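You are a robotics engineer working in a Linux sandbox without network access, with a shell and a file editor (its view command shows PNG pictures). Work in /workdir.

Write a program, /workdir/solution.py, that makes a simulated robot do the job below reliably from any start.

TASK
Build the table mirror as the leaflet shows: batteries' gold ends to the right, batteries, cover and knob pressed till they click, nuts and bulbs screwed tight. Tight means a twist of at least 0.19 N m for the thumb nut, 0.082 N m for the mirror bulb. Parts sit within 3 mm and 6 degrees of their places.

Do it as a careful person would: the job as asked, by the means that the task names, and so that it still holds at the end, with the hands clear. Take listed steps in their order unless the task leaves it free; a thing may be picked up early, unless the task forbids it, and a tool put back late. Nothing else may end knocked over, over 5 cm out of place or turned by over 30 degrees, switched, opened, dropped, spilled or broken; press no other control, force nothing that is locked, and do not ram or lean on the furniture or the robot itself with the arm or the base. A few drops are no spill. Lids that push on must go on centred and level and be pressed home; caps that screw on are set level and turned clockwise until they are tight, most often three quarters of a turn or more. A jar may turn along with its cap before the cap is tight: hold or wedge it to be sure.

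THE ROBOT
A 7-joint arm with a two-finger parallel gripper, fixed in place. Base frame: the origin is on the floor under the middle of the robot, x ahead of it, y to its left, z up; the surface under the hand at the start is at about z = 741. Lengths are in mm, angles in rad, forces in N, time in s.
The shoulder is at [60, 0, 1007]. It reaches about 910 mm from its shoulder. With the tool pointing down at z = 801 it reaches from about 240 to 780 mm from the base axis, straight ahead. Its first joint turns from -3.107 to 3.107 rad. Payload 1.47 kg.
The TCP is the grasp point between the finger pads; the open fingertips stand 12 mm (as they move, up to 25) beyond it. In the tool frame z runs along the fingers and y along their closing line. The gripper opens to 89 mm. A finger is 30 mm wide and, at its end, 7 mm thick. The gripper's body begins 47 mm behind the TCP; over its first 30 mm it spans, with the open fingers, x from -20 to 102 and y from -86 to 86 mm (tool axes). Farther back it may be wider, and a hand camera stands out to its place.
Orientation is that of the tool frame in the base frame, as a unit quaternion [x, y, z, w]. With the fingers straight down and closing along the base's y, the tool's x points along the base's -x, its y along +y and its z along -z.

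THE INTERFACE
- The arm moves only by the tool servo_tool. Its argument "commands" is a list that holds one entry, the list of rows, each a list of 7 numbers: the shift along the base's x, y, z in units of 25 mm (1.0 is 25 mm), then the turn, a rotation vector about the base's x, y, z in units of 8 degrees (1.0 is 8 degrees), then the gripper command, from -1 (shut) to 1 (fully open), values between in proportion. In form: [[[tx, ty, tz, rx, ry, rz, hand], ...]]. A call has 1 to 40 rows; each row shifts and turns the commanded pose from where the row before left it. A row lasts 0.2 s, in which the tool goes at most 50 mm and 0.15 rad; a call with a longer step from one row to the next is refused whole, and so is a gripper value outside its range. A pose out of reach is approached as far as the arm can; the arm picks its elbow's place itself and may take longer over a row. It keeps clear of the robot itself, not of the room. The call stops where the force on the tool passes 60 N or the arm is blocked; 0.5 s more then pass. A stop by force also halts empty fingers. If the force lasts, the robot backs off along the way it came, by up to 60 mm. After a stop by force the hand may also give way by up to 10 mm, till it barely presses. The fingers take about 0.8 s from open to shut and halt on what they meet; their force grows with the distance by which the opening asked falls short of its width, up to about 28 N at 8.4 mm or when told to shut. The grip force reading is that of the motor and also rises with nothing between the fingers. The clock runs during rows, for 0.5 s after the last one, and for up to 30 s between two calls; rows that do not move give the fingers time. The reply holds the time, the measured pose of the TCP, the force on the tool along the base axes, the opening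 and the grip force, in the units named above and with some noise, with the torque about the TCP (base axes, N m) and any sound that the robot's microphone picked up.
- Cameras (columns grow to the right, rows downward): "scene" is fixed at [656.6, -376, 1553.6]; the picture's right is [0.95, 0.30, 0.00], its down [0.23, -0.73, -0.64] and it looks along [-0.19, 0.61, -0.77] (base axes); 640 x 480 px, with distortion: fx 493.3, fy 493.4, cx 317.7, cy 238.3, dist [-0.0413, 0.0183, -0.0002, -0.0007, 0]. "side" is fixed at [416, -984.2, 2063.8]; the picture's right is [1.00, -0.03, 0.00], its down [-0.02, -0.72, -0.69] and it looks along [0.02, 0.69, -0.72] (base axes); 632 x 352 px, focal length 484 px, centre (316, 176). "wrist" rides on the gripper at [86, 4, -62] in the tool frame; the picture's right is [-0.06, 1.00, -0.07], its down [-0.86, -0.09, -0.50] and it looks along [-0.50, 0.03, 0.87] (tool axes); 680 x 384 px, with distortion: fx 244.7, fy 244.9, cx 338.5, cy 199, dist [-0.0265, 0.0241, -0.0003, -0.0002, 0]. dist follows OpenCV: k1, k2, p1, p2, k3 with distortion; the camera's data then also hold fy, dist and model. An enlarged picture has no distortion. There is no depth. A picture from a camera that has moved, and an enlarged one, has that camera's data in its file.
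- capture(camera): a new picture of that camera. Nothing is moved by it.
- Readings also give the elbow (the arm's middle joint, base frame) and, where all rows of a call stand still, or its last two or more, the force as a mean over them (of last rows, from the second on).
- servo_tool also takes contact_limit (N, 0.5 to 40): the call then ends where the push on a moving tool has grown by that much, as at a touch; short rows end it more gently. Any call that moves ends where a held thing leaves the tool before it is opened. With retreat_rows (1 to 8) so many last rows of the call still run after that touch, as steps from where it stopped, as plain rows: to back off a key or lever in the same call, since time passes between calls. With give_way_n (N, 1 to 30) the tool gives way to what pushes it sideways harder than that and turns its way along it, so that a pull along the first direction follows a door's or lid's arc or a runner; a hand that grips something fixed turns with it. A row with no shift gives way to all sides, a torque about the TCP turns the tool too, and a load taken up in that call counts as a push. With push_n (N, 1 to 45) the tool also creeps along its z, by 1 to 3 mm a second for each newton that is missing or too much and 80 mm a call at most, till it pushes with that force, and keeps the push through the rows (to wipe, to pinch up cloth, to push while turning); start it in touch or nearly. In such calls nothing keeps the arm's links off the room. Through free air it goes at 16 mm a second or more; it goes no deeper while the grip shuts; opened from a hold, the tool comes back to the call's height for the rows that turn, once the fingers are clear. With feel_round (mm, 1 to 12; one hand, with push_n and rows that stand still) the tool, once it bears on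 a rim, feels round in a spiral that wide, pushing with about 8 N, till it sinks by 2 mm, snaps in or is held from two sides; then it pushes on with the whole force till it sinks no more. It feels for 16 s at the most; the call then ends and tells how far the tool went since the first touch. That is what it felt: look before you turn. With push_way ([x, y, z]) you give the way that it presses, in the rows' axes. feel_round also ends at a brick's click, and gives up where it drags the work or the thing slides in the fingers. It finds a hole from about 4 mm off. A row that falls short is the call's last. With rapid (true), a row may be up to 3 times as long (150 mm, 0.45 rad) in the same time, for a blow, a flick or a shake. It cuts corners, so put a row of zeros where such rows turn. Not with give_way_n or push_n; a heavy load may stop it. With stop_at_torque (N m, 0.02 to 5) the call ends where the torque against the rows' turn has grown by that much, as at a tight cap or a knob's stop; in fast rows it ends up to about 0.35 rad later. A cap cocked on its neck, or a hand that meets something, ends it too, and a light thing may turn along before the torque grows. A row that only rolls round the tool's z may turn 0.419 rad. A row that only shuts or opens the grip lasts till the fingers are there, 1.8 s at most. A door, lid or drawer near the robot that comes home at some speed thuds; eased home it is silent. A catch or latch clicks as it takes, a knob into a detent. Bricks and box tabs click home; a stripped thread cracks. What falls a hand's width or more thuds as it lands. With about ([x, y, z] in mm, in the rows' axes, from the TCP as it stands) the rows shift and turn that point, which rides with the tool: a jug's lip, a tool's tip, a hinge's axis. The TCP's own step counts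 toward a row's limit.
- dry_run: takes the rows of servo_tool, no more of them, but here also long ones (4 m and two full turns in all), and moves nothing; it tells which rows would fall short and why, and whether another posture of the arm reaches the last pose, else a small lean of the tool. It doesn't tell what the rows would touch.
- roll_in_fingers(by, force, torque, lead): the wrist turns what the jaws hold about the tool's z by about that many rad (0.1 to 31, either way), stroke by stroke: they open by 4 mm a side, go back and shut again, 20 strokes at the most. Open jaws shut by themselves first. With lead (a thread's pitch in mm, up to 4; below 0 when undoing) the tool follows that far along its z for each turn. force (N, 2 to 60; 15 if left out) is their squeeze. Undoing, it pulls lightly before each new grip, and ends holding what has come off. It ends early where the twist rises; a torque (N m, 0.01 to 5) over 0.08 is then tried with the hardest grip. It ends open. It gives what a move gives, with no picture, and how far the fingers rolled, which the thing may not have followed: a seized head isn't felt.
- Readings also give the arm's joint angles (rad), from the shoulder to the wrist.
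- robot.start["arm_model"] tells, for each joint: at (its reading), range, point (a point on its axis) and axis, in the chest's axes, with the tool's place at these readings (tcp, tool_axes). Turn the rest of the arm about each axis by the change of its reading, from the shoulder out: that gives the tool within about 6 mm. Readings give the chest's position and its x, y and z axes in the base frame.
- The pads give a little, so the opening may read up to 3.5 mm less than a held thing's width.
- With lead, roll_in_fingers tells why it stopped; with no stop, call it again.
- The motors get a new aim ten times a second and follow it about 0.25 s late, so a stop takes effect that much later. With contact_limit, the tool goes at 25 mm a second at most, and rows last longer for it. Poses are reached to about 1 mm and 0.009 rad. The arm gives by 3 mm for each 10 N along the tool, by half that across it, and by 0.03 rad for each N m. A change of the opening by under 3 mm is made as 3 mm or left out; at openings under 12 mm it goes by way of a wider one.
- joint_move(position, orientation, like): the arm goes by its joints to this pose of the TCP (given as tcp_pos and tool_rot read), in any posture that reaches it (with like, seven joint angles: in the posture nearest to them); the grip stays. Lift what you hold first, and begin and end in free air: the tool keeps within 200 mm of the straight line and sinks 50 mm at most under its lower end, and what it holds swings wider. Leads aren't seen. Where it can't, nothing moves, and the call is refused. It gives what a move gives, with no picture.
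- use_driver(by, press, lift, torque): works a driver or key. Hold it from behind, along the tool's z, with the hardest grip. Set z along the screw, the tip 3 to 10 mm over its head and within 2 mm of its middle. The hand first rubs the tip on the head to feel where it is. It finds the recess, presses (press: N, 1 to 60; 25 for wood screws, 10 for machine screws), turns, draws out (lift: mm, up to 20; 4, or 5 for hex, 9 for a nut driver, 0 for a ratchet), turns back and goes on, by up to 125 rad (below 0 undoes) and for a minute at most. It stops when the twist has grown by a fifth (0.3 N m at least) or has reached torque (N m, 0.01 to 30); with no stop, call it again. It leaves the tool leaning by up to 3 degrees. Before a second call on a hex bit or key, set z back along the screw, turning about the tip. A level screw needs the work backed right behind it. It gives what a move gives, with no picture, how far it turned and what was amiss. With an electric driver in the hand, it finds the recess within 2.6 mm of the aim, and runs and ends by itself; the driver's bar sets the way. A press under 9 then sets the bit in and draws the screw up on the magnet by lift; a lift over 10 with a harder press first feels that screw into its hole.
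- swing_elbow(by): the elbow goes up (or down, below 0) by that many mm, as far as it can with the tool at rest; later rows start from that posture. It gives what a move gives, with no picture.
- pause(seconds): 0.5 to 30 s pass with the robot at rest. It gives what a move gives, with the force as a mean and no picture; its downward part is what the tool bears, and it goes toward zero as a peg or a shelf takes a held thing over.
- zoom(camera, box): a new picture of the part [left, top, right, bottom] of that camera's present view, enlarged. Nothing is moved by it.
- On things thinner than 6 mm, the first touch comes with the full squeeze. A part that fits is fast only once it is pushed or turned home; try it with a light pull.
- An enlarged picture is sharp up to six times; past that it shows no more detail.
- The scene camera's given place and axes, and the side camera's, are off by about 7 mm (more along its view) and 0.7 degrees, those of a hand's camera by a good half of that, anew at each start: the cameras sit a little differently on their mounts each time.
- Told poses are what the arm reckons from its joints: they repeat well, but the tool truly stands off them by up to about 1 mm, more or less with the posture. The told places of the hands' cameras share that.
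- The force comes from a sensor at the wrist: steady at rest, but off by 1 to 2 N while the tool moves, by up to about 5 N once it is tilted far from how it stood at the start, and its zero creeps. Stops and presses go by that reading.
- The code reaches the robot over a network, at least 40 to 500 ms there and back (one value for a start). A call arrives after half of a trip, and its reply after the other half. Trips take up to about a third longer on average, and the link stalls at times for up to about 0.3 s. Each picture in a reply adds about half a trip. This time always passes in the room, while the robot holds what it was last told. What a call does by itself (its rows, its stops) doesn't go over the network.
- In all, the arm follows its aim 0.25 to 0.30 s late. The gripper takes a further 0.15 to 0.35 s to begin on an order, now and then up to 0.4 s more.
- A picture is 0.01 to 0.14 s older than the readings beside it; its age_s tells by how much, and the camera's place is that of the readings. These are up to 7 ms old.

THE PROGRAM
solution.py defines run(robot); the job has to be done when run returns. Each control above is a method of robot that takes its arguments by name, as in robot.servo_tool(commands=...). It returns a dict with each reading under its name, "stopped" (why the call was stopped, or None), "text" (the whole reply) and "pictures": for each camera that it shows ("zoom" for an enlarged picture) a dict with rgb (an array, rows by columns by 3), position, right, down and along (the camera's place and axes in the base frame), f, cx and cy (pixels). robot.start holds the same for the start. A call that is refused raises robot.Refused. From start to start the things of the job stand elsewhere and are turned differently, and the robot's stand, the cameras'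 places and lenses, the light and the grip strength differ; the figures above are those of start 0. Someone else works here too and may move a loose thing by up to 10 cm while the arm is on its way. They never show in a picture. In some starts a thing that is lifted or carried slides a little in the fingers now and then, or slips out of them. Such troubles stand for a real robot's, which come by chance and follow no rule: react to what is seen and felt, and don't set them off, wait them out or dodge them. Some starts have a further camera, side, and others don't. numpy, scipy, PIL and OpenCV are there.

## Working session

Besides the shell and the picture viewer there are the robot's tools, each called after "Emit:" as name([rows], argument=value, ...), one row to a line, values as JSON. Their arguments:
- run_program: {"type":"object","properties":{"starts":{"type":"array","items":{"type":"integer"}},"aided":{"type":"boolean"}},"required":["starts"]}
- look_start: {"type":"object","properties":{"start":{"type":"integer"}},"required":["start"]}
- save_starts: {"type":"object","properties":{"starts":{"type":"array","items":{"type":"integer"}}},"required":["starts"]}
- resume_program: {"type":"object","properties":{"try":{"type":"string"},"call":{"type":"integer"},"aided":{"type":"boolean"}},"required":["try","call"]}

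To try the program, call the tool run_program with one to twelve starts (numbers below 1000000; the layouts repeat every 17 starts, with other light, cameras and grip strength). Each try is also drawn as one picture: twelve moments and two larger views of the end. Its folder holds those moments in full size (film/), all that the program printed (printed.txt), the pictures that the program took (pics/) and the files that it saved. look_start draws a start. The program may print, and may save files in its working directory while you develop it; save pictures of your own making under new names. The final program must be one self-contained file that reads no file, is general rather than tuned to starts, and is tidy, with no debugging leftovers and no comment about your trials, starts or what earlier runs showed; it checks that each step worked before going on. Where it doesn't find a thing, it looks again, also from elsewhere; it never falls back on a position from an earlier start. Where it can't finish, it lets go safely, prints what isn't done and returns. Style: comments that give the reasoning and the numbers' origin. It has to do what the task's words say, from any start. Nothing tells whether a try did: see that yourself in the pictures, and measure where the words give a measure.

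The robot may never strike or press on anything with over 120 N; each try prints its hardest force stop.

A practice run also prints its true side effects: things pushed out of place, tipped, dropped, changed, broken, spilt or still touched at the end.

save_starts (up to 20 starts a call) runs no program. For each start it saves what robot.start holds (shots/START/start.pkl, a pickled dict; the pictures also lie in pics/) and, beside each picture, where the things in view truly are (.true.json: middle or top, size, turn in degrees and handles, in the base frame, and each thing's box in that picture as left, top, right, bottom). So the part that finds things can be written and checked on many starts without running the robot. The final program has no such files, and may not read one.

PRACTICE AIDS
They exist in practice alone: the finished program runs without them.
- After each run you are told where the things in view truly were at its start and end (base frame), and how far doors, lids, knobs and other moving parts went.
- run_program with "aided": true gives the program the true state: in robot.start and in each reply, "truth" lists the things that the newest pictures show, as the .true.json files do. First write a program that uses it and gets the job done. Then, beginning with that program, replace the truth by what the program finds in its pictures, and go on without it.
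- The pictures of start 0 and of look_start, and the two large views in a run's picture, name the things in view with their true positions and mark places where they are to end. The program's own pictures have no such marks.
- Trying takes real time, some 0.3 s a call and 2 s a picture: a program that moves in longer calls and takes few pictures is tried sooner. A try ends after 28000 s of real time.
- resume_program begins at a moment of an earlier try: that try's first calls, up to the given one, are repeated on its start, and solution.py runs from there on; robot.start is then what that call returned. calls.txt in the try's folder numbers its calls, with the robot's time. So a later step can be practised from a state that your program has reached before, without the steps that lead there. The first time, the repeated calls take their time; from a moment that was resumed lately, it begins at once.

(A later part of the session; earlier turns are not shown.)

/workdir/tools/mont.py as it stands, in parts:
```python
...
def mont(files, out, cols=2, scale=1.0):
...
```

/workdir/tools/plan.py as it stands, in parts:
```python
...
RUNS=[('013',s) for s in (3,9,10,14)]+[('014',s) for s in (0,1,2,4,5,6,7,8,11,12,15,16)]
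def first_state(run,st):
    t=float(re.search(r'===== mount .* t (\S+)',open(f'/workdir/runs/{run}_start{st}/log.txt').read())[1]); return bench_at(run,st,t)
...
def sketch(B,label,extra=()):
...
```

```bash
cd /workdir && cat src/b_vision.py
```

```text
# ---------------------------------------------------------------------------
# Seeing: every pose is measured by laying a model's edges on the pictures.
# ---------------------------------------------------------------------------

ANY, WHITE, CREAM, PINK, WARM, BRASS, DARK, RED, STEEL, GLASS = range(10)


def above(value, limit, width):
    """A soft step from 0 to 1 at limit."""
    return 0.5 + 0.5 * np.tanh((value - limit) / width)


def likeness(rgb, colour):
    """How well white-balanced pixels match a colour, from 0 to 1.

    Ratios of channels are used, since the exposure changes with every picture.
    As (log r/g, log g/b) the table is near (-0.17, 0.22), wood (0.27, 0.46),
    brass (0.27, 0.85), the bulbs (0.03, 0.1) and the pink plastic (0.2 to 0.7, 0.1).
    """
    log = np.log(np.maximum(rgb, 0) + 6)
    a, b, value = log[..., 0] - log[..., 1], log[..., 1] - log[..., 2], rgb.max(-1)
    if colour == WHITE:
        return above(0.12, np.abs(a - 0.02), 0.04) * above(0.2, np.abs(b), 0.06) * above(value, 70, 20)
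    if colour == CREAM:
        return above(0.14, np.abs(a - 0.04), 0.04) * above(0.3, np.abs(b), 0.07) * above(value, 65, 20)
    if colour == PINK:
        return above(a, 0.11, 0.04) * above(0.42 * a + 0.11, b, 0.06) * above(value, 35, 12)
    if colour == WARM:
        return above(b, np.maximum(0.42 * a + 0.12, 0.24), 0.06) * above(a, 0.03, 0.05)
    if colour == BRASS:
        return above(b, 0.75, 0.2)
    if colour == DARK:
        return above(70, value, 25)
    if colour == RED:
        return above(a, 0.6, 0.2) * above(0.5 * a, b, 0.1)
    if colour == STEEL:
        return above(a, -0.14, 0.06)
    if colour == GLASS:
        return above(0.09, b, 0.04) * above(0.05, a, 0.04) * above(value, 70, 20)
    return np.ones(rgb.shape[:-1], np.float32)


class Lens:
    """What is known of the wrist camera: its seat on the tool and its colour cast."""

    def __init__(self, told_seat):
        self.told_seat = told_seat
        self.seat = told_seat.copy()
        self.balance = np.ones(3, np.float32)


def camera_pose(picture):
    axes = np.c_[picture["right"], picture["down"], picture["along"]]
    return pose(Rotation.from_matrix(axes).as_matrix(), picture["position"])


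class View:
    """An enlarged, and therefore undistorted, picture of the wrist camera."""

    def __init__(self, picture, lens, width):
        self.lens, self.width, self.f = lens, width, picture["f"]
        self.rgb = cv2.GaussianBlur(np.float32(picture["rgb"]), (0, 0), 0.8)
        self.size = np.array(self.rgb.shape[1::-1])
        self.centre = np.array([picture["cx"], picture["cy"]]) - 0.5    # pixel centres at whole numbers
        self.told = camera_pose(picture)

    @property
    def tool(self):
        return self.told @ inverse(self.lens.told_seat)

    @property
    def T(self):
        return self.tool @ self.lens.seat

    @property
    def eye(self):
        return self.T[:3, 3]

    def project(self, points):
        q = put(inverse(self.T), points)
        return self.f * q[..., :2] / np.maximum(q[..., 2:], 1) + self.centre

    def holds(self, uv, margin=1):
        return ((uv >= margin) & (uv < self.size - 1 - margin)).all(-1)

    def on_plane(self, uv, height):
        """Where the sight lines through these pixels meet a horizontal plane."""
        xy = (np.asarray(uv, float) - self.centre) / self.f
        rays = np.concatenate([xy, np.ones_like(xy[..., :1])], -1) @ self.T[:3, :3].T
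        return self.eye + rays * (height - self.eye[2]) / np.minimum(rays[..., 2:], -0.05)

    def colours(self, uv):
        """White-balanced colours at a two-dimensional array of pixel places."""
        return cv2.remap(self.rgb, np.float32(uv), None, cv2.INTER_LINEAR,
                         borderMode=cv2.BORDER_REPLICATE) * self.lens.balance

    def hand(self):
        return hand_solids(self.width, with_camera=False).placed(self.tool)


class Shape:
    """A thing's model at the nominal size: its solids and the edges that show.

    An edge has the normals of its two faces. It is an outline where just one of
    them faces the camera and a crease where both do. A mark (paint, a hole's
    rim) has its face's normal and the way from its colour outwards.
    """

    def __init__(self):
        self.solids = Solids()
        self.lines, self.rings, self.cones = [], [], []

    def skin(self):
        return self.solids.skin(5)

    @property
    def middle(self):
        return (self.skin.min(0) + self.skin.max(0)) / 2

    @property
    def radius(self):
        return np.linalg.norm(self.skin - self.middle, axis=1).max()

    def line(self, a, b, first, second, colour, mark=False):
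        self.lines.append((np.array(a, float), np.array(b, float), first, second, colour, mark))

    def block(self, xs, ys, zs, colour=None, corner=0.0, solid=True):
        """A box; with rounded corners its upright edges are left out."""
        if solid:
            self.solids += Solids.box(xs, ys, zs)
        if colour is None:
            return
        span = np.array([xs, ys, zs], float)
        for k in range(2 if corner else 3):
            i, j = (k + 1) % 3, (k + 2) % 3
            for p, q in itertools.product((0, 1), repeat=2):
                ends = np.zeros((2, 3))
                ends[:, i], ends[:, j], ends[:, k] = span[i, p], span[j, q], span[k] + [corner, -corner]
                self.line(*ends, np.eye(3)[i] * (2 * p - 1), np.eye(3)[j] * (2 * q - 1), colour)

    def patch(self, xs, ys, z, colour):
        """A rectangular mark on a face that looks up."""
        for k in (0, 1):
            self.line((xs[k], ys[0], z), (xs[k], ys[1], z), Z, X * (2 * k - 1), colour, True)
            self.line((xs[0], ys[k], z), (xs[1], ys[k], z), Z, Y * (2 * k - 1), colour, True)

    def hole(self, radius, z, at=(0, 0)):
        self.rings.append((np.array([*at, z], float), radius, (0, 1), (1, 0), ANY, True))

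    def lathe(self, profile, colour, at=(0, 0), smooth=False, solid=True):
        """A turned body; its profile lists (radius, z) from the foot up."""
        profile = np.array(profile, float)
        normals = unit(np.diff(profile, axis=0) @ [[0, -1], [1, 0]])
        normals = np.r_[[[0, -1]], normals, [[0, 1]]]
        for k, (radius, z) in enumerate(profile):
            if radius:
                self.rings.append((np.array([*at, z]), radius, *normals[k:k + 2], colour, None if smooth else False))
        for low, high, normal in zip(profile, profile[1:], normals[1:]):
            if high[1] > low[1]:
                self.cones.append((np.array([*at, 0.0]), low, high, normal, colour))
                if solid:
                    self.solids += Solids.cylinder((low[0] + high[0]) / 2, (low[1], high[1]), at)

    def edges(self, eye, step):
        """Points on the edges that face eye, with tangent, outward way, colour and weight."""
        found = []

        def add(points, tangents, first, second, colour, mark):
            sight = unit(eye - points)
            one, two = (sight * first).sum(1), (sight * second).sum(1)
            crease = (one > 0.05) & (two > 0.05) & (mark is False)
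            keep = one > 0.2 if mark else crease | ((one > 0) != (two > 0))
            rows = np.zeros((len(points), 11))
            rows[:, :3], rows[:, 3:6], rows[:, 6:9] = points, tangents, second if mark else first + second
            rows[:, 9], rows[:, 10] = np.where(crease, ANY, colour), np.where(crease, 0.4, 1)
            found.append(rows[keep])

        def along(a, b):
            count = max(1, int(np.linalg.norm(b - a) / step))
            return a + (np.arange(count)[:, None] + 0.5) / count * (b - a)

        for a, b, *rest in self.lines:
            add(along(a, b), unit(b - a), *rest)
        for centre, radius, first, second, *rest in self.rings:
            angles = np.linspace(0, 2 * np.pi, max(12, int(6.3 * radius / step)), endpoint=False)
            out = np.c_[np.cos(angles), np.sin(angles), 0 * angles]
            add(centre + radius * out, np.cross(Z, out), out * first[0] + Z * first[1],
                out * second[0] + Z * second[1], *rest)
        for foot, low, high, normal, colour in self.cones:
            # A cone's outline lies where its normal is square to the sight line.
            e = eye - foot
            cosine = (normal[0] * low[0] - normal[1] * (e[2] - low[1])) / (normal[0] * np.hypot(*e[:2]) + 1e-9)
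            for side in (-1, 1) if abs(cosine) < 0.98 else ():
                out = level(heading(e) + side * np.arccos(cosine))
                a, b = foot + out * low[0] + Z * low[1], foot + out * high[0] + Z * high[1]
                add(along(a, b), unit(b - a), unit(eye - a), out * normal[0] + Z * normal[1], colour, True)
        return np.concatenate(found)


class Thing:
    """A thing of some kind, with its pose and size factor."""

    def __init__(self, kind, T, scale):
        self.kind, self.shape, self.T, self.scale = kind, SHAPES[kind], T, scale

    def at(self, *point):
        """A point given in the nominal model's axes, in the base frame."""
        return put(self.T, np.array(point, float) * self.scale)

    @property
    def middle(self):
        return self.at(*self.shape.middle)

    @property
    def lying(self):
        return abs(self.T[2, 2]) < 0.7

    def skin(self):
        return put(self.T, self.shape.skin * self.scale)

    def solids(self):
        return self.shape.solids.placed(self.T, self.scale)

    def moved(self, T):
        return Thing(self.kind, T, self.scale)


def all_solids(things):
    return sum((thing.solids() for thing in things), Solids())


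class Edges:
    """A thing's visible edge points in one view, each with the picture's edges near it."""

    def __init__(self, thing, view, reach, others):
        self.view = view
        eye = view.eye
        own = thing.solids()
        mm_per_px = max(own.distance([eye])[0], 40) / view.f
        rows = thing.shape.edges(put(inverse(thing.T), eye) / thing.scale, 5 * mm_per_px)
        rows = rows[view.holds(view.project(put(thing.T, rows[:, :3] * thing.scale)), 4)]
        rows = rows[::len(rows) // 700 + 1]
        points = put(thing.T, rows[:, :3] * thing.scale)
        # Edge points lie on their own solids: they are tested from a little way off them.
        lifted = points + 0.8 * unit(rows[:, 6:9]) @ thing.T[:3, :3].T + 2 * unit(eye - points)
        seen = ~(own.hide(eye, lifted, -0.4) | others.hide(eye, lifted, 0.2) | view.hand().hide(eye, points, 1.2))
        rows, points = rows[seen], points[seen]
        self.model, self.weight, self.count = rows[:, :3], rows[:, 10], len(rows)
        if not self.count:
            return
        self.uv = view.project(points)
        tangent = unit(view.project(points + 0.1 * rows[:, 3:6] @ thing.T[:3, :3].T) - self.uv)
        outward = view.project(points + 0.1 * rows[:, 6:9] @ thing.T[:3, :3].T) - self.uv
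        self.normal = tangent @ [[0, -1], [1, 0]]
        self.normal *= np.where((self.normal * outward).sum(1) < 0, -1, 1)[:, None]
        self.mm = put(inverse(view.T), points)[:, 2] / view.f
        self._search(tangent, rows[:, 9].astype(int), int(np.clip(reach / np.median(self.mm), 3, 60)))

    def _search(self, tangent, colours, reach):
        """Rate each colour step along the normals, the more if the right colour ends there."""
        ticks = np.arange(-reach - 3, reach + 4)
        uv = self.uv[:, None] + ticks[:, None] * self.normal[:, None]
        rgb = sum(self.view.colours(uv + k * tangent[:, None]) for k in (-1.5, 0, 1.5)) / 3
        slope = np.sqrt(rgb[:, 2:] + 8) - np.sqrt(rgb[:, :-2] + 8)
        grey = slope.mean(2, keepdims=True)
        step = np.linalg.norm(grey + 3 * (slope - grey), axis=2)    # a shadow changes the grey alone
        left, middle, right = step[:, 1:-3], step[:, 2:-2], step[:, 3:-1]
        peak = (middle >= left) & (middle > right) & (middle > 0.3) & self.view.holds(uv[:, 3:-3])
        self.offset = ticks[3:-3] + 0.5 * (right - left) / np.maximum(2 * middle - left - right, 1e-6) * peak
        self.rating = peak * middle / (middle + 1.2)
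        for colour in set(colours) - {ANY}:
            match = likeness(rgb[colours == colour], colour)
            self.rating[colours == colour] *= (0.08 + 0.92 * match[:, 1:-5]) * (1 - 0.75 * match[:, 5:-1])
        self.rating[colours == ANY] *= 0.7

    def compare(self, thing, spread, swell=0.0):
        """Each point's miss in mm from its likeliest edge, that edge's rating, and the way of the miss."""
        T = self.view.T
        q = put(inverse(T) @ thing.T, self.model * thing.scale)
        now = ((self.view.f * q[:, :2] / q[:, 2:] + self.view.centre - self.uv) * self.normal).sum(1)
        miss = (self.offset - now[:, None]) * self.mm[:, None] - swell
        rating = self.rating * np.exp(-0.5 * (miss / np.maximum(spread, 0.8 * self.mm)[:, None]) ** 2)
        best = np.arange(self.count), rating.argmax(1)
        way = np.c_[self.normal, -(self.normal * q[:, :2]).sum(1) / q[:, 2]] @ T[:3, :3].T
        return miss[best], rating[best], way


def fit(thing, views, reach, slide, tilt, others=Solids(), about=None, resize=0.0, reseat=False):
    """Move a thing till its edges lie on those of the views; return the share that do.

    reach is how far off it may be. slide and tilt tell how sure its pose is
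    beforehand (standard deviations) along and round the axes of the frame
    about, by default its own; resize is the same for its size. With reseat the
    camera's seat is fitted too: it is told to about 5 mm and 0.008 rad.
    Two more errors are fitted so that they are not taken for the thing's: blur
    and rounded corners swell all outlines by about 0.15 mm, and from posture
    to posture the arm stands off its told pose by about 0.5 mm.
    """
    lens = views[0].lens
    posture = np.cumsum([0] + [gap(a.told, b.told) > 1 for a, b in zip(views, views[1:])])
    doubt = np.r_[np.ones(3) * slide, np.ones(3) * tilt, resize, np.repeat([5, 0.008], 3) * reseat, 0.15,
                  np.full(3 * posture[-1] + 3, 0.5 * (posture[-1] > 0))]
    about = thing.T if about is None else about
    relative, gone = inverse(about) @ thing.T, np.zeros(len(doubt))

    def seen_from(k):
        return thing.moved(shift((gone * doubt)[14 + 3 * k:][:3]) @ thing.T)

    for search in (reach, max(reach / 3, 0.9), 0.9)[:3 if reach > 2.7 else 2]:
        sets = [(k, edges) for k, view in zip(posture, views)
                if (edges := Edges(seen_from(k), view, search, others)).count > 3]
        if not sets:
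            return 0.0
        for spread in np.maximum(search * np.array([0.6, 0.5, 0.4, 0.3, 0.22, 0.22]), 0.25):
            normal_matrix, pull = np.eye(len(doubt)), -gone
            for k, edges in sets:
                miss, rating, way = edges.compare(seen_from(k), spread, gone[13] * doubt[13])
                own, arm = way @ about[:3, :3], put(relative, edges.model * thing.scale)
                seen, sight = way @ edges.view.T[:3, :3], put(inverse(edges.view.T) @ about, arm)
                J = doubt * np.c_[own, np.cross(arm, own), (arm * own).sum(1), -seen, -np.cross(sight, seen),
                                  np.ones(edges.count), np.kron(np.eye(posture[-1] + 1)[k], way)]
                # Errors of neighbouring points go together: a view counts as 40 points at the most.
                error = np.maximum(spread, edges.mm) / 2
                weight = rating * edges.weight * min(1, 40 / edges.count) / error ** 2
                normal_matrix += J.T @ (J * weight[:, None])
                pull = pull + J.T @ (miss * weight)
            change = np.linalg.solve(normal_matrix, pull)
            gone += change
            change *= doubt
            about = about @ shift(change[:3]) @ turn(change[3:6])
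            thing.T, thing.scale = about @ relative, thing.scale * (1 + change[6])
            lens.seat = lens.seat @ shift(change[7:10]) @ turn(change[10:13])
    met = sum((edges.weight * np.minimum(edges.compare(seen_from(k), 0.45)[1] / 0.2, 1)).sum() for k, edges in sets)
    return float(met / (sum(edges.weight.sum() for _, edges in sets) + 3))      # a few points alone prove nothing
```

```bash
cd /workdir && cat dev/log.py dev/aid.py dev/goon.py tools/state.py tools/plan.py tools/sm.py tools/lg.py tools/vf.py tools/build.py tools/ed.py; cat tools/dev.py
```

```text
# dev hooks: log calls, views and fits to files
import pickle, time, traceback, builtins
np.set_printoptions(precision=2,suppress=True,linewidth=200)
_L={}
def note(*a):
    if 'f' not in _L: _L['f']=open('log.txt','w'); _L['p']=open('rec.pkl','wb'); _L['n']=0; _L['k']=0
    builtins.print(*a,file=_L['f'],flush=True)
def rec(*a): pickle.dump(a,_L['p']); _L['p'].flush()
_STD=('t:','tcp_pos','tool_rot','ft_force','ft_torque','width','gripper_force','joint angles','elbow','chest','mean force','joints allow')
_call=Arm.call
def _c(self,control,**k):
    r=_call(self,control,**k); R=self.reading
    opt={a:b for a,b in k.items() if a not in('commands','position','orientation','like')}
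    extra=' | '.join(l for l in R['text'].split('\n') if l and not l.startswith(_STD))
    n=len(k['commands'][0]) if 'commands' in k else ''
    note('   .',R['t'],control[:5],n,opt or '',R['tcp_pos'],'err',self.tool[:3,3]-self.aim[:3,3],'F',self.force,'M',R['ft_torque'],'w',R['width'],R['gripper_force'],'q3,7',R['joint angles'][2],R['joint angles'][6],extra[:400])
    return r
Arm.call=_c
_vi=View.__init__
def _v(self,picture,lens,width):
    _vi(self,picture,lens,width)
    if 'f' not in _L: note('')
    self.id=_L['n']; _L['n']+=1
    p=dict(picture); p['rgb']=cv2.imencode('.jpg',np.ascontiguousarray(p['rgb'][:,:,::-1]),[cv2.IMWRITE_JPEG_QUALITY,93,cv2.IMWRITE_JPEG_SAMPLING_FACTOR,cv2.IMWRITE_JPEG_SAMPLING_FACTOR_444])[1]
    rec('view',self.id,p,width)
View.__init__=_v
_fit=fit
def fit(thing,views,reach,slide,tilt,others=Solids(),about=None,**k):
    T0,s0,seat0=thing.T.copy(),thing.scale,views[0].lens.seat.copy(); m0=thing.middle
    sh=_fit(thing,views,reach,slide,tilt,others,about,**k); lens=views[0].lens
    rec('fit',_L['k'],dict(kind=thing.kind,T0=T0,s0=s0,T=thing.T,s=thing.scale,views=[v.id for v in views],args=(reach,slide,tilt),others=(others.T.astype('f4'),others.half.astype('f4'),others.round),about=about,k=k,share=sh,seat0=seat0,seat=lens.seat,told=lens.told_seat,balance=lens.balance))
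    note('  fit',_L['k'],thing.kind,'v%d+%d'%(views[0].id,len(views)),'r',reach,'share %.2f'%sh,'at',thing.middle,'moved',thing.middle-m0,'turn',np.degrees(turn_between(T0,thing.T)),'s %.4f'%thing.scale if k.get('resize') else '')
    _L['k']+=1
    return sh
def _rel(B,T): return put(inverse(B.base.T),T[:3,3])/B.scale
def _wrap(name,show=None):
    f=globals()[name]
    def g(B,*a,**k):
        lab=[getattr(x,'name',None) or getattr(x,'kind',None) or (x if isinstance(x,str) else '') for x in a]; t0=time.process_time()
        note('=====' if name in('mount','prepare') else ' >',name,*lab,'t',B.arm.reading['t'])
        if name=='mount': rec('state',B.arm.reading['t'],dict(things=[(t.kind,t.T,t.scale,t in B.mounted) for t in B.things],table=B.table,seat=B.lens.seat,told=B.lens.told_seat,balance=B.lens.balance,aim=B.arm.aim,opening=B.arm.opening))
        try: r=f(B,*a,**k)
        except Setback as e:
            if not hasattr(e,'told'): e.told=1; note('SETBACK in',name,':',e)
            raise
        if show: note(' <',name,show(B,r,*a),'cpu %.1f'%(time.process_time()-t0))
        return r
    globals()[name]=g
def _plan(B,p,t,*a):
    if not p: return None
    tl=lambda T: round(np.degrees(angle_between((T@p.grasp.T)[:3,2],-Z)))
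    return 'cost %.2f g%.2f w%.0f open %.0f part %.0f tilt %d %d'%(p.cost,p.grasp.cost,p.grasp.width,p.opening,p.parting,tl(p.start),tl(p.goal)),put(p.grasp.T,fingertip(p.grasp.width)*Z)
for _n in 'mount prepare search search_all_over inspect take set_down lay_out recover draw_base_nearer press screw check_seat make_room put_back'.split(): _wrap(_n)
_wrap('find',lambda B,r,*a:[t.middle.round() for t in r]); _wrap('plan_move',_plan)
_wrap('look_in_hand',lambda B,r:(put(B.in_hand,B.held.shape.middle*B.scale),B.in_hand[:3,2]*57.3))
_wrap('track_base',lambda B,r,*a:(r,B.base.T[:3,3],np.degrees(heading(B.base.T[:3,0]))))
_wrap('offset',lambda B,r,*a:np.array(r)*[1,1,57.3])
_wrap('lower',lambda B,r,*a:_rel(B,B.arm.tool@B.in_hand))
_run=run
def print(*a,**k): builtins.print(*[str(x).split(' Not done')[0] for x in a],**k)
def run(robot):
    note('start'); z=robot.zoom
    class R:
        def __getattr__(s,n): return getattr(robot,n)
        def zoom(s,**k):
            r=z(**k)
            if 'truth' in r: rec('truth',r.get('t'),_L['n'],r['truth'])
            return r
    try: _run(R())
    except Exception: note(traceback.format_exc()); builtins.print('exception',traceback.format_exc()[-300:])
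def truth_things(tr,s=None):
    s=s or tr[0]['size'][0]/260; out=[]
    for t in tr:
        k=t['name'].split()[-1]; yaw=np.radians(t['yaw']); c=np.array(t['centre']); T=frame(Z,level(yaw),[c[0],c[1],t['foot_top_z'][0]])
        if k=='leaflet' or k not in SHAPES: continue
        if k=='tray' and 'bulb' in t['name']: out.append(Thing('rack',T,s))
        if k=='pillar': T=T@shift([-2*s,0,0])
        if k=='battery': T=frame(level(yaw),Z,c)
        if k=='bulb' and t['tilt']>45: T=frame(level(yaw-np.pi/2),Z,c)@shift([0,0,-31*s])
        out.append(Thing(k,T,s))
    return out

_TR={}; _rec=rec
def rec(*a):
    if a[0]=='truth':
        for t in a[3]: _TR[(t['name'],*t['centre'])]=(a[2],t)
    _rec(*a)
_guesses=guesses
def guesses(B,kind,views,centre,radius,*a):
    for t in truth_things([t for n,t in _TR.values() if n>=views[0].id],B.scale):
        if t.kind==kind and kind in KIT and np.abs(t.middle-centre)[:2].max()<radius:
            yield t.moved(shift(t.middle)@turn(np.pi*Z)@shift(-t.middle)@t.T); yield t
    yield from _guesses(B,kind,views,centre,radius,*a)
_insist=insist
def insist(B,tries,step,*a):
    try: _insist(B,min(tries,4),step,*a)
    except Setback as e:
        if not a or a[0].kind not in('bulb','cup','nut','battery'): raise
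        note('GAVEUP',a[0].name); builtins.print('gave up',a[0].name)
"""bench_at(run,start,t): a Bench restored from a state snapshot"""
exec(open('/workdir/tools/vf.py').read())
def bench_at(run,st,t):
    V,F,O=load_rec(run,st); S=[o for o in O if o[0]=='state' and o[1]<=t+0.5][-1][2]
    start=pickle.load(open(f'/workdir/shots/{st%17}/start.pkl','rb'))
    class R:
        def capture(s,camera): return start
    r=R(); r.start=start; B=Bench(r)
    for k,T,s,m in S['things']:
        B.things.append(Thing(k,T,s))
        if m: B.mounted.append(B.things[-1])
    B.base=B.of_kind('base')[0]; B.table=S['table']; B.lens.seat,B.lens.told_seat,B.lens.balance=S['seat'],S['told'],S['balance']; B.arm.aim=S['aim']
    return B,V,F,O
exec(open('/workdir/tools/state.py').read())
RUNS=[('013',s) for s in (3,9,10,14)]+[('014',s) for s in (0,1,2,4,5,6,7,8,11,12,15,16)]
def first_state(run,st):
    t=float(re.search(r'===== mount .* t (\S+)',open(f'/workdir/runs/{run}_start{st}/log.txt').read())[1]); return bench_at(run,st,t)
import re
def sketch(B,label,extra=()):
    rack=B.of_kind('rack')[0]; im=np.full((300,330,3),255,np.uint8); s=B.scale
    P=lambda p:(put(inverse(rack.T),p)[...,:2]/s*[1,-1]+[165,172]).round().astype(np.int32)
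    for t in sorted(B.things,key=lambda t:t.middle[2]+100*(t.kind in KIT)):
        if t.kind in('tray','rack'):
            for k in range(len(t.shape.solids.T)): cv2.polylines(im,[cv2.convexHull(P(t.solids()[[k]].skin(100)))],True,(0,90,160),1)
        else:
            col={'bulb':(200,120,0),'battery':(0,0,0),'nut':(0,170,220)}.get(t.kind,(180,120,220))
            cv2.polylines(im,[cv2.convexHull(P(t.skin()))],True,col,2 if t.lying else 1,cv2.LINE_AA)
            if t.kind=='bulb': cv2.putText(im,'r%d z%d %d'%(np.hypot(*(t.middle-B.chain.shoulder)[:2]),(t.middle[2]-B.table)/s,np.degrees(np.arcsin(np.clip(t.T[2,2],-1,1)))),tuple(map(int,P(t.middle)+[-40,4])),0,0.36,(0,0,255),1,cv2.LINE_AA)
    c=rack.at(0,0,0); a=P(c-B.outward(c)*25)-P(c); cv2.arrowedLine(im,(15,262),tuple(map(int,a+[15,262])),(0,150,0),2); cv2.putText(im,label,(2,14),0,0.55,(0,0,0),2)
    return im
"""sm.py run [starts]: setbacks and lay-outs per seat"""
import sys,re,glob,itertools
run=sys.argv[1]
for f in sorted(glob.glob(f'/workdir/runs/{run}_start*/log.txt'),key=lambda f:int(re.search(r'start(\d+)',f)[1])):
    st=re.search(r'start(\d+)',f)[1]
    if sys.argv[2:] and st not in sys.argv[2:]: continue
    ev=[]; cur='prep'; t=0
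    for l in open(f):
        if m:=re.match(r'===== mount (.*) t (\d+)',l): cur,t=m[1],m[2]
        elif m:=re.match(r'SETBACK in (\w+) : (.*)',l): ev.append((cur,m[1]+':'+re.sub(r'\b(the|is|its) ','',m[2])[:34],t))
        elif 'Traceback' in l: ev.append((cur,'EXC',t))
        elif 'thud' in l: ev.append((cur,'thud',t))
    out=[]
    for c,g in itertools.groupby(ev,lambda e:e[0]):
        g=list(g); out.append(f'{c}@{g[0][2]}: '+', '.join(k+(f' x{n}' if (n:=len(list(h)))>1 else '') for k,h in itertools.groupby(e[1] for e in g)))
    print(f'#{st}',' | '.join(out))
"""lg.py run start [section-regex] [-a]: compact log"""
import sys,re
f=f'/workdir/runs/{sys.argv[1]}_start{sys.argv[2]}/log.txt'; pat=sys.argv[3] if len(sys.argv)>3 and sys.argv[3][0]!='-' else '.'
on=pat=='.'
for l in open(f):
    l=l.rstrip()
    if l.startswith('====='): on=bool(re.search(pat,l))
    if not on: continue
    if l.startswith('   .'):
        if '-q' in sys.argv and 'heard' not in l: continue
        if '-a' not in sys.argv and not re.search(r"heard|stopped|roll_|push_n",l): continue
        l=re.sub(r"the force on the tool changed.*","touch",l); l=re.sub(r" q3,7 \S+ \S+","",l); l=l.replace("'contact_limit'","cl")
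        if '-m' not in sys.argv: l=re.sub(r" M \[.*?\]","",l)
    if l.startswith('  fit') and ('-q' in sys.argv or '-n' in sys.argv): continue
    l=re.sub(r"np\.\w+\((.*?)\)",r"\1",l); l=re.sub(r"(\.\d\d)\d{3,}",r"\1",l)
    l=re.sub(r"\[([^\]]*)\]",lambda m:'['+re.sub(r"-?\d+\.\d*",lambda x:'%g'%(round(float(x[0]),2 if '-m' in sys.argv else 1)+0),m[1]).replace(',','').strip()+']',l)
    print(re.sub(r" +"," ",l)[:420])
"""vf.py run start cols scale ids...: draws fits (fN: all its views, fN.k: k-th) or raw views (vN)"""
exec(open('/workdir/tools/dev.py').read())
def load_rec(run,st):
    V={};F={};O=[]; f=open(f'/workdir/runs/{run}_start{st}/rec.pkl','rb')
    while True:
        try: r=pickle.load(f)
        except Exception: break
        if r[0]=='view': V[r[1]]=r[2:]
        elif r[0]=='fit': F[r[1]]=r[2]
        else: O.append(r)
    return V,F,O
def mkview(V,i,lens):
    p=dict(V[i][0]); p['rgb']=cv2.imdecode(p['rgb'],1)[:,:,::-1]; v=View(p,lens,V[i][1]); v.id=i; return v
def mkfit(V,f,start=False):
    lens=Lens(f['told']); lens.seat=f['seat0' if start else 'seat']; lens.balance=f['balance']
    return Thing(f['kind'],f['T0' if start else 'T'],f['s0' if start else 's']),[mkview(V,i,lens) for i in f['views']],Solids(f['others'][0].astype(float),*f['others'][1:])
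if __name__=='__main__' and sys.argv[0].endswith('vf.py'):
    ims=[]; run=sys.argv[1]; V,F,_=load_rec(run,sys.argv[2])
    for a in sys.argv[5:]:
        if a[0]=='s': V,F,_=load_rec(run,a[1:]); continue
        if a[0]=='v': new=[cv2.imdecode(V[int(a[1:])][0]['rgb'],1)]
        else:
            n,*k=a[1:].split('.'); t,vs,o=mkfit(V,F[int(n)]); new=[draw(v,[t],o) for v in ([vs[int(x)] for x in k] or vs)]
        for im in new: cv2.putText(im,a,(5,20),0,0.7,(0,255,255),2); ims.append(im)
    mont(ims,'/workdir/tmp/a.png',int(sys.argv[3]),float(sys.argv[4]))
"""build.py [dev files...]: concatenates src/[a-y]_*.py (+ dev hooks) into solution.py"""
import glob,sys
parts=[open(f).read().strip('\n') for f in sorted(glob.glob('/workdir/src/[0a-y]_*.py'))]
parts+=[open('/workdir/dev/'+f+'.py').read() for f in sys.argv[1:]]
s='\n\n\n'.join(parts)+'\n'
s=s.replace('"""\n\n\nimport','"""\n\nimport')
compile(s,'solution.py','exec'); open('/workdir/solution.py','w').write(s); print(len(s.splitlines()),'lines')
def sub(f,a,b,n=1):
    p='/workdir/'+(f if '/' in f else 'src/'+f)+'.py'; s=open(p).read()
    assert s.count(a)>=1 and (n==0 or s.count(a)==n),(f,s.count(a),a[:60])
    open(p,'w').write(s.replace(a,b))
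def fn(f,name,new,indent=''):
    """replace a whole def"""
    import re
    p='/workdir/'+(f if '/' in f else 'src/'+f)+'.py'; s=open(p).read()
    m=re.search(r'^'+indent+r'def '+name+r'\(.*?(?=\n+(?:'+(indent+r'\S|' if indent else '')+r'\S)|\n*\Z)',s,re.S|re.M); assert m,name
    s=s[:m.start()]+new.strip('\n')+s[m.end():]
    open(p,'w').write(re.sub(r'\n{4,}','\n\n\n',s))
"""loads src/*.py into this namespace, plus drawing helpers"""
import glob,pickle,sys,time,os
sys.path.insert(0,'/workdir/tools')
from mont import mont
for _f in sorted(glob.glob('/workdir/src/[a-y]_*.py')): exec(compile(open(_f).read(),_f,'exec'))
np.set_printoptions(precision=2,suppress=True,linewidth=170)
def load_shots(run,st,lens=None):
    d=pickle.load(open(f'/workdir/runs/{run}_start{st}/shots.pkl','rb'))
    if lens is None:
        rel=[inverse(pose(sh['R'],sh['p']))@camera_pose(sh['pic']) for sh in d['shots']]
        lens=Lens(pose(Rotation.from_matrix([r[:3,:3] for r in rel]).mean().as_matrix(),np.mean([r[:3,3] for r in rel],0)))
    V=[]
    for sh in d['shots']:
        p=dict(sh['pic']); p['rgb']=cv2.imdecode(p['rgb'],1); v=View(p,lens,sh['width']); v.tag=sh['tag']; V.append(v)
    return d,lens,V
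def draw(view,things,others=None,spread=0.45):
    im=np.clip(255*(view.rgb*view.lens.balance/255)**0.8,0,255).astype(np.uint8)[:,:,::-1].copy()
    for t in things:
        e=Edges(t,view,1.0,others if others is not None else all_solids([o for o in things if o is not t]))
        if not e.count: continue
        miss,r,_=e.compare(t,spread)
        for uv,k in zip(e.uv,r): cv2.circle(im,tuple(np.round(uv*4).astype(int)),4,(0,255,0) if k>0.12 else (0,0,255),-1,cv2.LINE_AA,2)
    return im
def truth_things(tr,s=None):
    s=s or tr[0]['size'][0]/260; out=[]
    for t in tr:
        k=t['name'].split()[-1]; yaw=np.radians(t['yaw']); c=np.array(t['centre']); T=frame(Z,level(yaw),[c[0],c[1],t['foot_top_z'][0]])
        if k=='leaflet': continue
        if k=='tray' and 'bulb' in t['name']: out.append(Thing('rack',T,s))
        if k=='pillar': T=T@shift([-2*s,0,0])
        if k=='battery': T=frame(level(yaw),Z,c)
        if k=='bulb' and t['tilt']>45: T=frame(level(yaw-np.pi/2),Z,c)@shift([0,0,-31*s])
        out.append(Thing(k,T,s))
    return out
```

```bash
cd /workdir && cat > tmp/sk.py <<'E'
exec(open('/workdir/tools/plan.py').read())
ims=[]
for run,st in sorted(RUNS,key=lambda p:p[1]):
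    B,V,F,O=first_state(run,st); ims.append(sketch(B,f'{st}'))
mont(ims,'/workdir/tmp/a.png',4,1.0)
E
python3 tmp/sk.py; python3 tools/sm.py 014; cat tools/mock.py
```

```text
#0 front battery@173: make_room:fingers cannot get at battery x4 | middle bulb@1404: make_room:fingers cannot get at bulb x4 | right bulb@1540: make_room:fingers cannot get at bulb x4
#1 front battery@252: inspect:battery no longer where it was | right bulb@1543: make_room:fingers cannot get at bulb x4
#2 
#4 right nut@1086: take:stopped in row 6: held thing left  | middle bulb@1695: make_room:fingers cannot get at bulb x4 | right bulb@1838: make_room:fingers cannot get at bulb x4
#5 front battery@193: make_room:fingers cannot get at battery x4 | right nut@989: take:fingers met something beside nut | left bulb@1236: make_room:fingers cannot get at bulb x4 | middle bulb@1391: make_room:fingers cannot get at bulb x4 | right bulb@1541: make_room:fingers cannot get at bulb x4 | knob@1732: take:fingers met something beside knob
#6 rear battery@103: inspect:battery no longer where it was | pane@520: lower:pane does not go down into place | left bulb@1362: lower:left bulb does not go down into pl x2, set_down:stopped in row 7: force on tool pa, thud, track_base:held thing left tool; commanded po, thud, track_base:held thing left tool; commanded po | middle bulb@1783: inspect:bulb no longer where it was, track_base:base not to be seen, thud, track_base:held thing left tool; commanded po, thud, track_base:held thing left tool; commanded po | right bulb@1971: thud, track_base:held thing left tool; commanded po, inspect:bulb no longer where it was, make_room:fingers cannot get at bulb x2 | cup@2395: inspect:cup no longer where it was, track_base:base not to be seen x3 | knob@2587: inspect:knob no longer where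 it was, track_base:base not to be seen x3
#7 left pillar@276: check_seat:left pillar does not sit in place | middle bulb@1336: make_room:fingers cannot get at bulb x4 | right bulb@1482: make_room:fingers cannot get at bulb x4
#8 left nut@448: take:fingers did not get nut x4 | left bulb@811: make_room:fingers cannot get at bulb x4 | middle bulb@929: make_room:fingers cannot get at bulb x4 | right bulb@1050: make_room:fingers cannot get at bulb x4
#11 right nut@1096: take:fingers did not get nut x4 | left bulb@1253: make_room:fingers cannot get at bulb x4 | middle bulb@1699: make_room:fingers cannot get at bulb x4 | right bulb@1864: make_room:fingers cannot get at bulb x2, inspect:bulb no longer where it was, make_room:fingers cannot get at bulb
#12 light bar@537: take:stopped in row 5: held thing left  | right nut@1291: mount:no nut to be found x4 | middle bulb@2815: lower:middle bulb does not go down into , screw:middle bulb does not screw down, inspect:bulb no longer where it was, mount:stopped in row 1: held thing left  | right bulb@3113: mount:held thing left tool; commanded po, thud, track_base:held thing left tool; commanded po, track_base:base not to be seen, set_down:held thing left tool; commanded po, track_base:base not to be seen, set_down:force on tool passed limit at 92 N
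#15 left bulb@1060: make_room:fingers cannot get at bulb x4 | middle bulb@1168: make_room:fingers cannot get at bulb x4 | right bulb@1277: make_room:fingers cannot get at bulb x4
#16 rear battery@118: take:battery has been moved | left nut@588: screw:left nut does not screw down, inspect:nut no longer where it was
"""mock.py layouts...: runs solution.py's logic against a kinematic stand-in (no pictures: fit and guesses are stubbed)"""
from collections import Counter as C
import faulthandler; faulthandler.dump_traceback_later(280,exit=True)
import sys,os,json,glob,pickle,time,re
os.environ['OMP_NUM_THREADS']=os.environ['OPENBLAS_NUM_THREADS']='1'
src=open('/workdir/solution.py').read(); cut=src.find('# dev hooks'); cut=len(src) if cut<0 else cut
exec(compile(src[:cut],'/workdir/solution.py','exec'))
d=open('/workdir/tools/dev.py').read(); exec(d[d.index('def truth_things'):])
rng=np.random.default_rng(0); W=None; SLIP=float(os.environ.get('SLIP',0))
def fit(thing,views,reach,slide,tilt,others=None,about=None,resize=0.0,reseat=False):
    best=(1e9,None)
    for t in W.things:
        if t.kind==thing.kind and t.T[:3,2]@thing.T[:3,2]>0.8:
            for S in (symmetries(t.kind) if len(symmetries(t.kind))<3 else [np.eye(4)]):
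                T=t.T@S
                if len(symmetries(t.kind))>2 and t.kind!='rack': T=frame(t.T[:3,2],thing.T[:3,0],t.T[:3,3])
                best=min(best,(np.linalg.norm(t.middle-thing.middle)+np.linalg.norm(turn_between(T,thing.T))*t.shape.radius*0.3,T,t),key=lambda x:x[0])
    if best[0]>reach*1.5: return 0.2
    thing.T=best[1].copy()
    if resize: thing.scale=best[2].scale
    return 0.95
def guesses(bench,kind,views,centre,radius,cell,floors):
    for t in W.things:
        if t.kind==kind and np.abs(t.middle-centre)[:2].max()<radius: yield Thing(kind,shift([.5,.5,0])@t.T,bench.scale)
class Mock:
    class Refused(Exception): pass
    def __init__(s,st):
        s.start=S=pickle.load(open(f'/workdir/shots/{st%17}/start.pkl','rb')); tr={}
        for f in sorted(glob.glob(f'/workdir/shots/{st%17}/pics/*.true.json')):
            for t in json.load(open(f))['things']: tr[(t['name'],*t['centre'])]=t
        s.things=truth_things(list(tr.values())); s.base=s.things[0]; s.table=s.base.T[2,3]
        for t in tr.values():
            if 'leaflet' in t['name']: L=Thing('leaflet',frame(Z,level(np.radians(t['yaw'])),[*t['centre'][:2],s.table]),1.0); L.T=L.T@shift([0,-70,0]); s.things.append(L)
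        for kinds,has in((('pillar','pane','bar'),None),(('cup','cover','knob','nut','battery','bulb'),1)):
            c=np.mean([t.middle for t in s.things if t.kind in kinds],0)
            if not any(t.kind=='tray' and np.hypot(*(t.middle-c)[:2])<150 for t in s.things):
                s.things.append(Thing('tray',frame(Z,np.cross(c*[1,1,0],Z),[*c[:2],s.table-11]),s.base.scale))
        s.T=pose(Rotation.from_quat(S['tool_rot']).as_matrix(),S['tcp_pos']); s.aim=s.T; s.seat=inverse(s.T)@camera_pose(S['pictures']['wrist'])
        s.chain=Chain(S); s.w=88.8; s.held=None; s.t=0; s.F=0; s.M=0; s.turned=0; s.n=0
    def reply(s,stopped=None,text='',**k):
        s.n+=1
        return dict(t=round(s.t,1),tcp_pos=s.T[:3,3].round(2).tolist(),tool_rot=Rotation.from_matrix(s.T[:3,:3]).as_quat(),ft_force=[0,0,s.F],ft_torque=[0,0,s.M],width=s.w,gripper_force=0,stopped=stopped,text=text+(stopped or ''),**{'joint angles':s.chain.solve(s.T)[0][0].round(2)},**k)
    def capture(s,camera): return s.start
    def pause(s,seconds): s.t+=seconds; return s.reply()
    def zoom(s,camera,box):
        assert box[2]>box[0] and box[3]>box[1],box
        C=s.T@s.seat; return dict(pictures=dict(zoom=dict(rgb=np.full((20,30,3),200,np.uint8),f=100,cx=15,cy=10,position=C[:3,3],right=C[:3,0],down=C[:3,1],along=C[:3,2])))
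    def set(s,T):
        if s.chain.ease(T)[0]<-0.15 and s.t>10: print('  !reach',s.t,T[:3,3].round(),s.chain.solve(T)[0].round(2))
        if 30<s.w<55 and not s.held and np.abs(put(inverse(s.base.T)@s.T,fingertip(s.w)*Z)/s.base.scale-[0,WELL_Y,25]).max()<4 and abs(T[2,3]-s.T[2,3])<.1: s.base.T=shift((T-s.T)[:3,3])@s.base.T
        s.T=T
        if s.held: s.held.T=T@s.rel
    def near_seat(s,t):
        for q in SEATS:
            p=s.base.at(*q.at)
            if q.kind==t.kind and np.hypot(*(p-t.T[:3,3])[:2])<4: return p[2]+{'nut':8,'bulb':5,'battery':4}.get(t.kind,0)
    def floor_gap(s,t):
        z=s.near_seat(t)
        if z is not None: return t.T[2,3]-z
        return min(t.skin()[:,2].min()-s.table,all_solids([o for o in s.things if o is not t]).near(t.middle,150).distance(t.skin()).min())
    def drop(s):
        t=s.held; s.held=None
        while (g:=s.floor_gap(t))>0.3: t.T=raised(t.T,-g)
    def hand_gap(s,T): return hand_hull(round(s.w)).clearance(T,all_solids([t for t in s.things if t is not s.held]),1)
    def servo_tool(s,commands,contact_limit=None,push_n=None,stop_at_torque=None,**k):
        rows=np.array(commands[0]); assert 1<=len(rows)<=40 and np.abs(rows[:,6]).max()<=1; text=''; s.t+=0.7
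        assert np.linalg.norm(rows[:,:3],axis=1).max()<=2 and np.linalg.norm(rows[:,3:6],axis=1).max()*np.radians(8)<=(0.15 if np.abs(rows[:,:5]).max()>0.02 else 0.419),rows
        for r in rows:
            s.t+=0.2; w=44.4*(r[6]+1)
            if w<1 and not s.held and s.w>1:
                s.w=0
                for t in s.things:
                    q=put(inverse(s.T),t.skin()); q=q[(abs(q[:,0])<16)&(q[:,2]<25)&(q[:,2]>-15)&(abs(q[:,1])<s.open/2)]
                    if t.kind in KIT and len(q): s.held,s.rel,s.w=t,inverse(s.T)@t.T,np.ptp(q[:,1])-.5; break
            elif w>=1:
                if s.held and w>s.w+1: s.drop(); s.M=0
                if not s.held: s.w=s.open=w
            old=s.aim; s.aim=pose((turn(r[3:6]*np.radians(8))@s.aim)[:3,:3],s.aim[:3,3]+25*r[:3])
            if s.F:
                d=s.T[2,3]-s.aim[2,3]; text+='heard: snap\n'*int(s.F<12<=2.4*d); s.F=max(2.4*d,0)
                if 'snap' in text:
                    for t in s.things:
                        if t.kind=='battery' and s.near_seat(t): t.T=raised(t.T,s.near_seat(t)-4-t.T[2,3])
                if s.F: continue
            if s.held and s.held.kind in('nut','bulb') and r[5]<0 and abs(r[:2]).max()<.01 and s.near_seat(s.held) and s.floor_gap(s.held)<1:
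                s.held.turned=getattr(s.held,'turned',0)-r[5]*np.radians(8); s.M=min(max(s.held.turned-12,0)*5,0.35)
                if stop_at_torque and s.M>stop_at_torque: s.aim=s.T; return s.reply('stopped in row 1: the torque')
            if s.held and rng.random()<SLIP and s.held.kind not in('pane',) and r[2]>0: s.drop(); s.w=0; s.aim=s.T; return s.reply('the held thing left the tool')
            if r[2]<0 and abs(r[:2]).max()<1e-3:
                for T in line(old,s.aim,0.7 if contact_limit else 5):
                    prev=s.T; s.set(T)
                    if s.hand_gap(T)<-0.3 or (s.held and s.floor_gap(s.held)<-0.3):
                        s.set(prev)
                        if contact_limit: s.aim=s.T; return s.reply('stopped in row 1: the force on the tool changed')
                        s.F=2.4*(s.T[2,3]-s.aim[2,3]); break
            else:
                s.set(s.aim)
                if s.hand_gap(s.T)<-1.2: print('  !hit',round(s.t),s.T[:3,3].round(),s.hand_gap(s.T))
        return s.reply(text=text)
    def joint_move(s,position,orientation,like):
        s.t+=2; s.aim=pose(Rotation.from_quat(orientation).as_matrix(),position); s.set(s.aim); return s.reply()
    def roll_in_fingers(s,by,force,torque,lead):
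        s.t+=30; s.turned+=1
        if s.held: s.last=s.held; s.held=None; s.w=s.open=s.w+8
        s.last.T=raised(s.last.T,-{'nut':4,'bulb':2.5}[s.last.kind])
        return s.reply(None if s.turned%2 else 'the twist rose')
exec(compile('\n'*src[:cut].count('\n')+src[cut:],'/workdir/solution.py','exec'))
for st in map(int,sys.argv[1:]):
    os.makedirs(f'/workdir/runs/mock_start{st}',exist_ok=True); os.chdir(f'/workdir/runs/mock_start{st}')
    if '_L' in globals(): _L.clear()
    W=Mock(st); t0=time.time(); run(W); L=open('log.txt').read() if '_L' in globals() else ''
    print(st,'sim %.0f calls %d cpu %.0f'%(W.t,W.n,time.time()-t0),'lay',dict(C(re.findall(r'> lay_out (\w+)',L))),dict(C(re.findall('SETBACK in (.*)',L))),flush=True)
```

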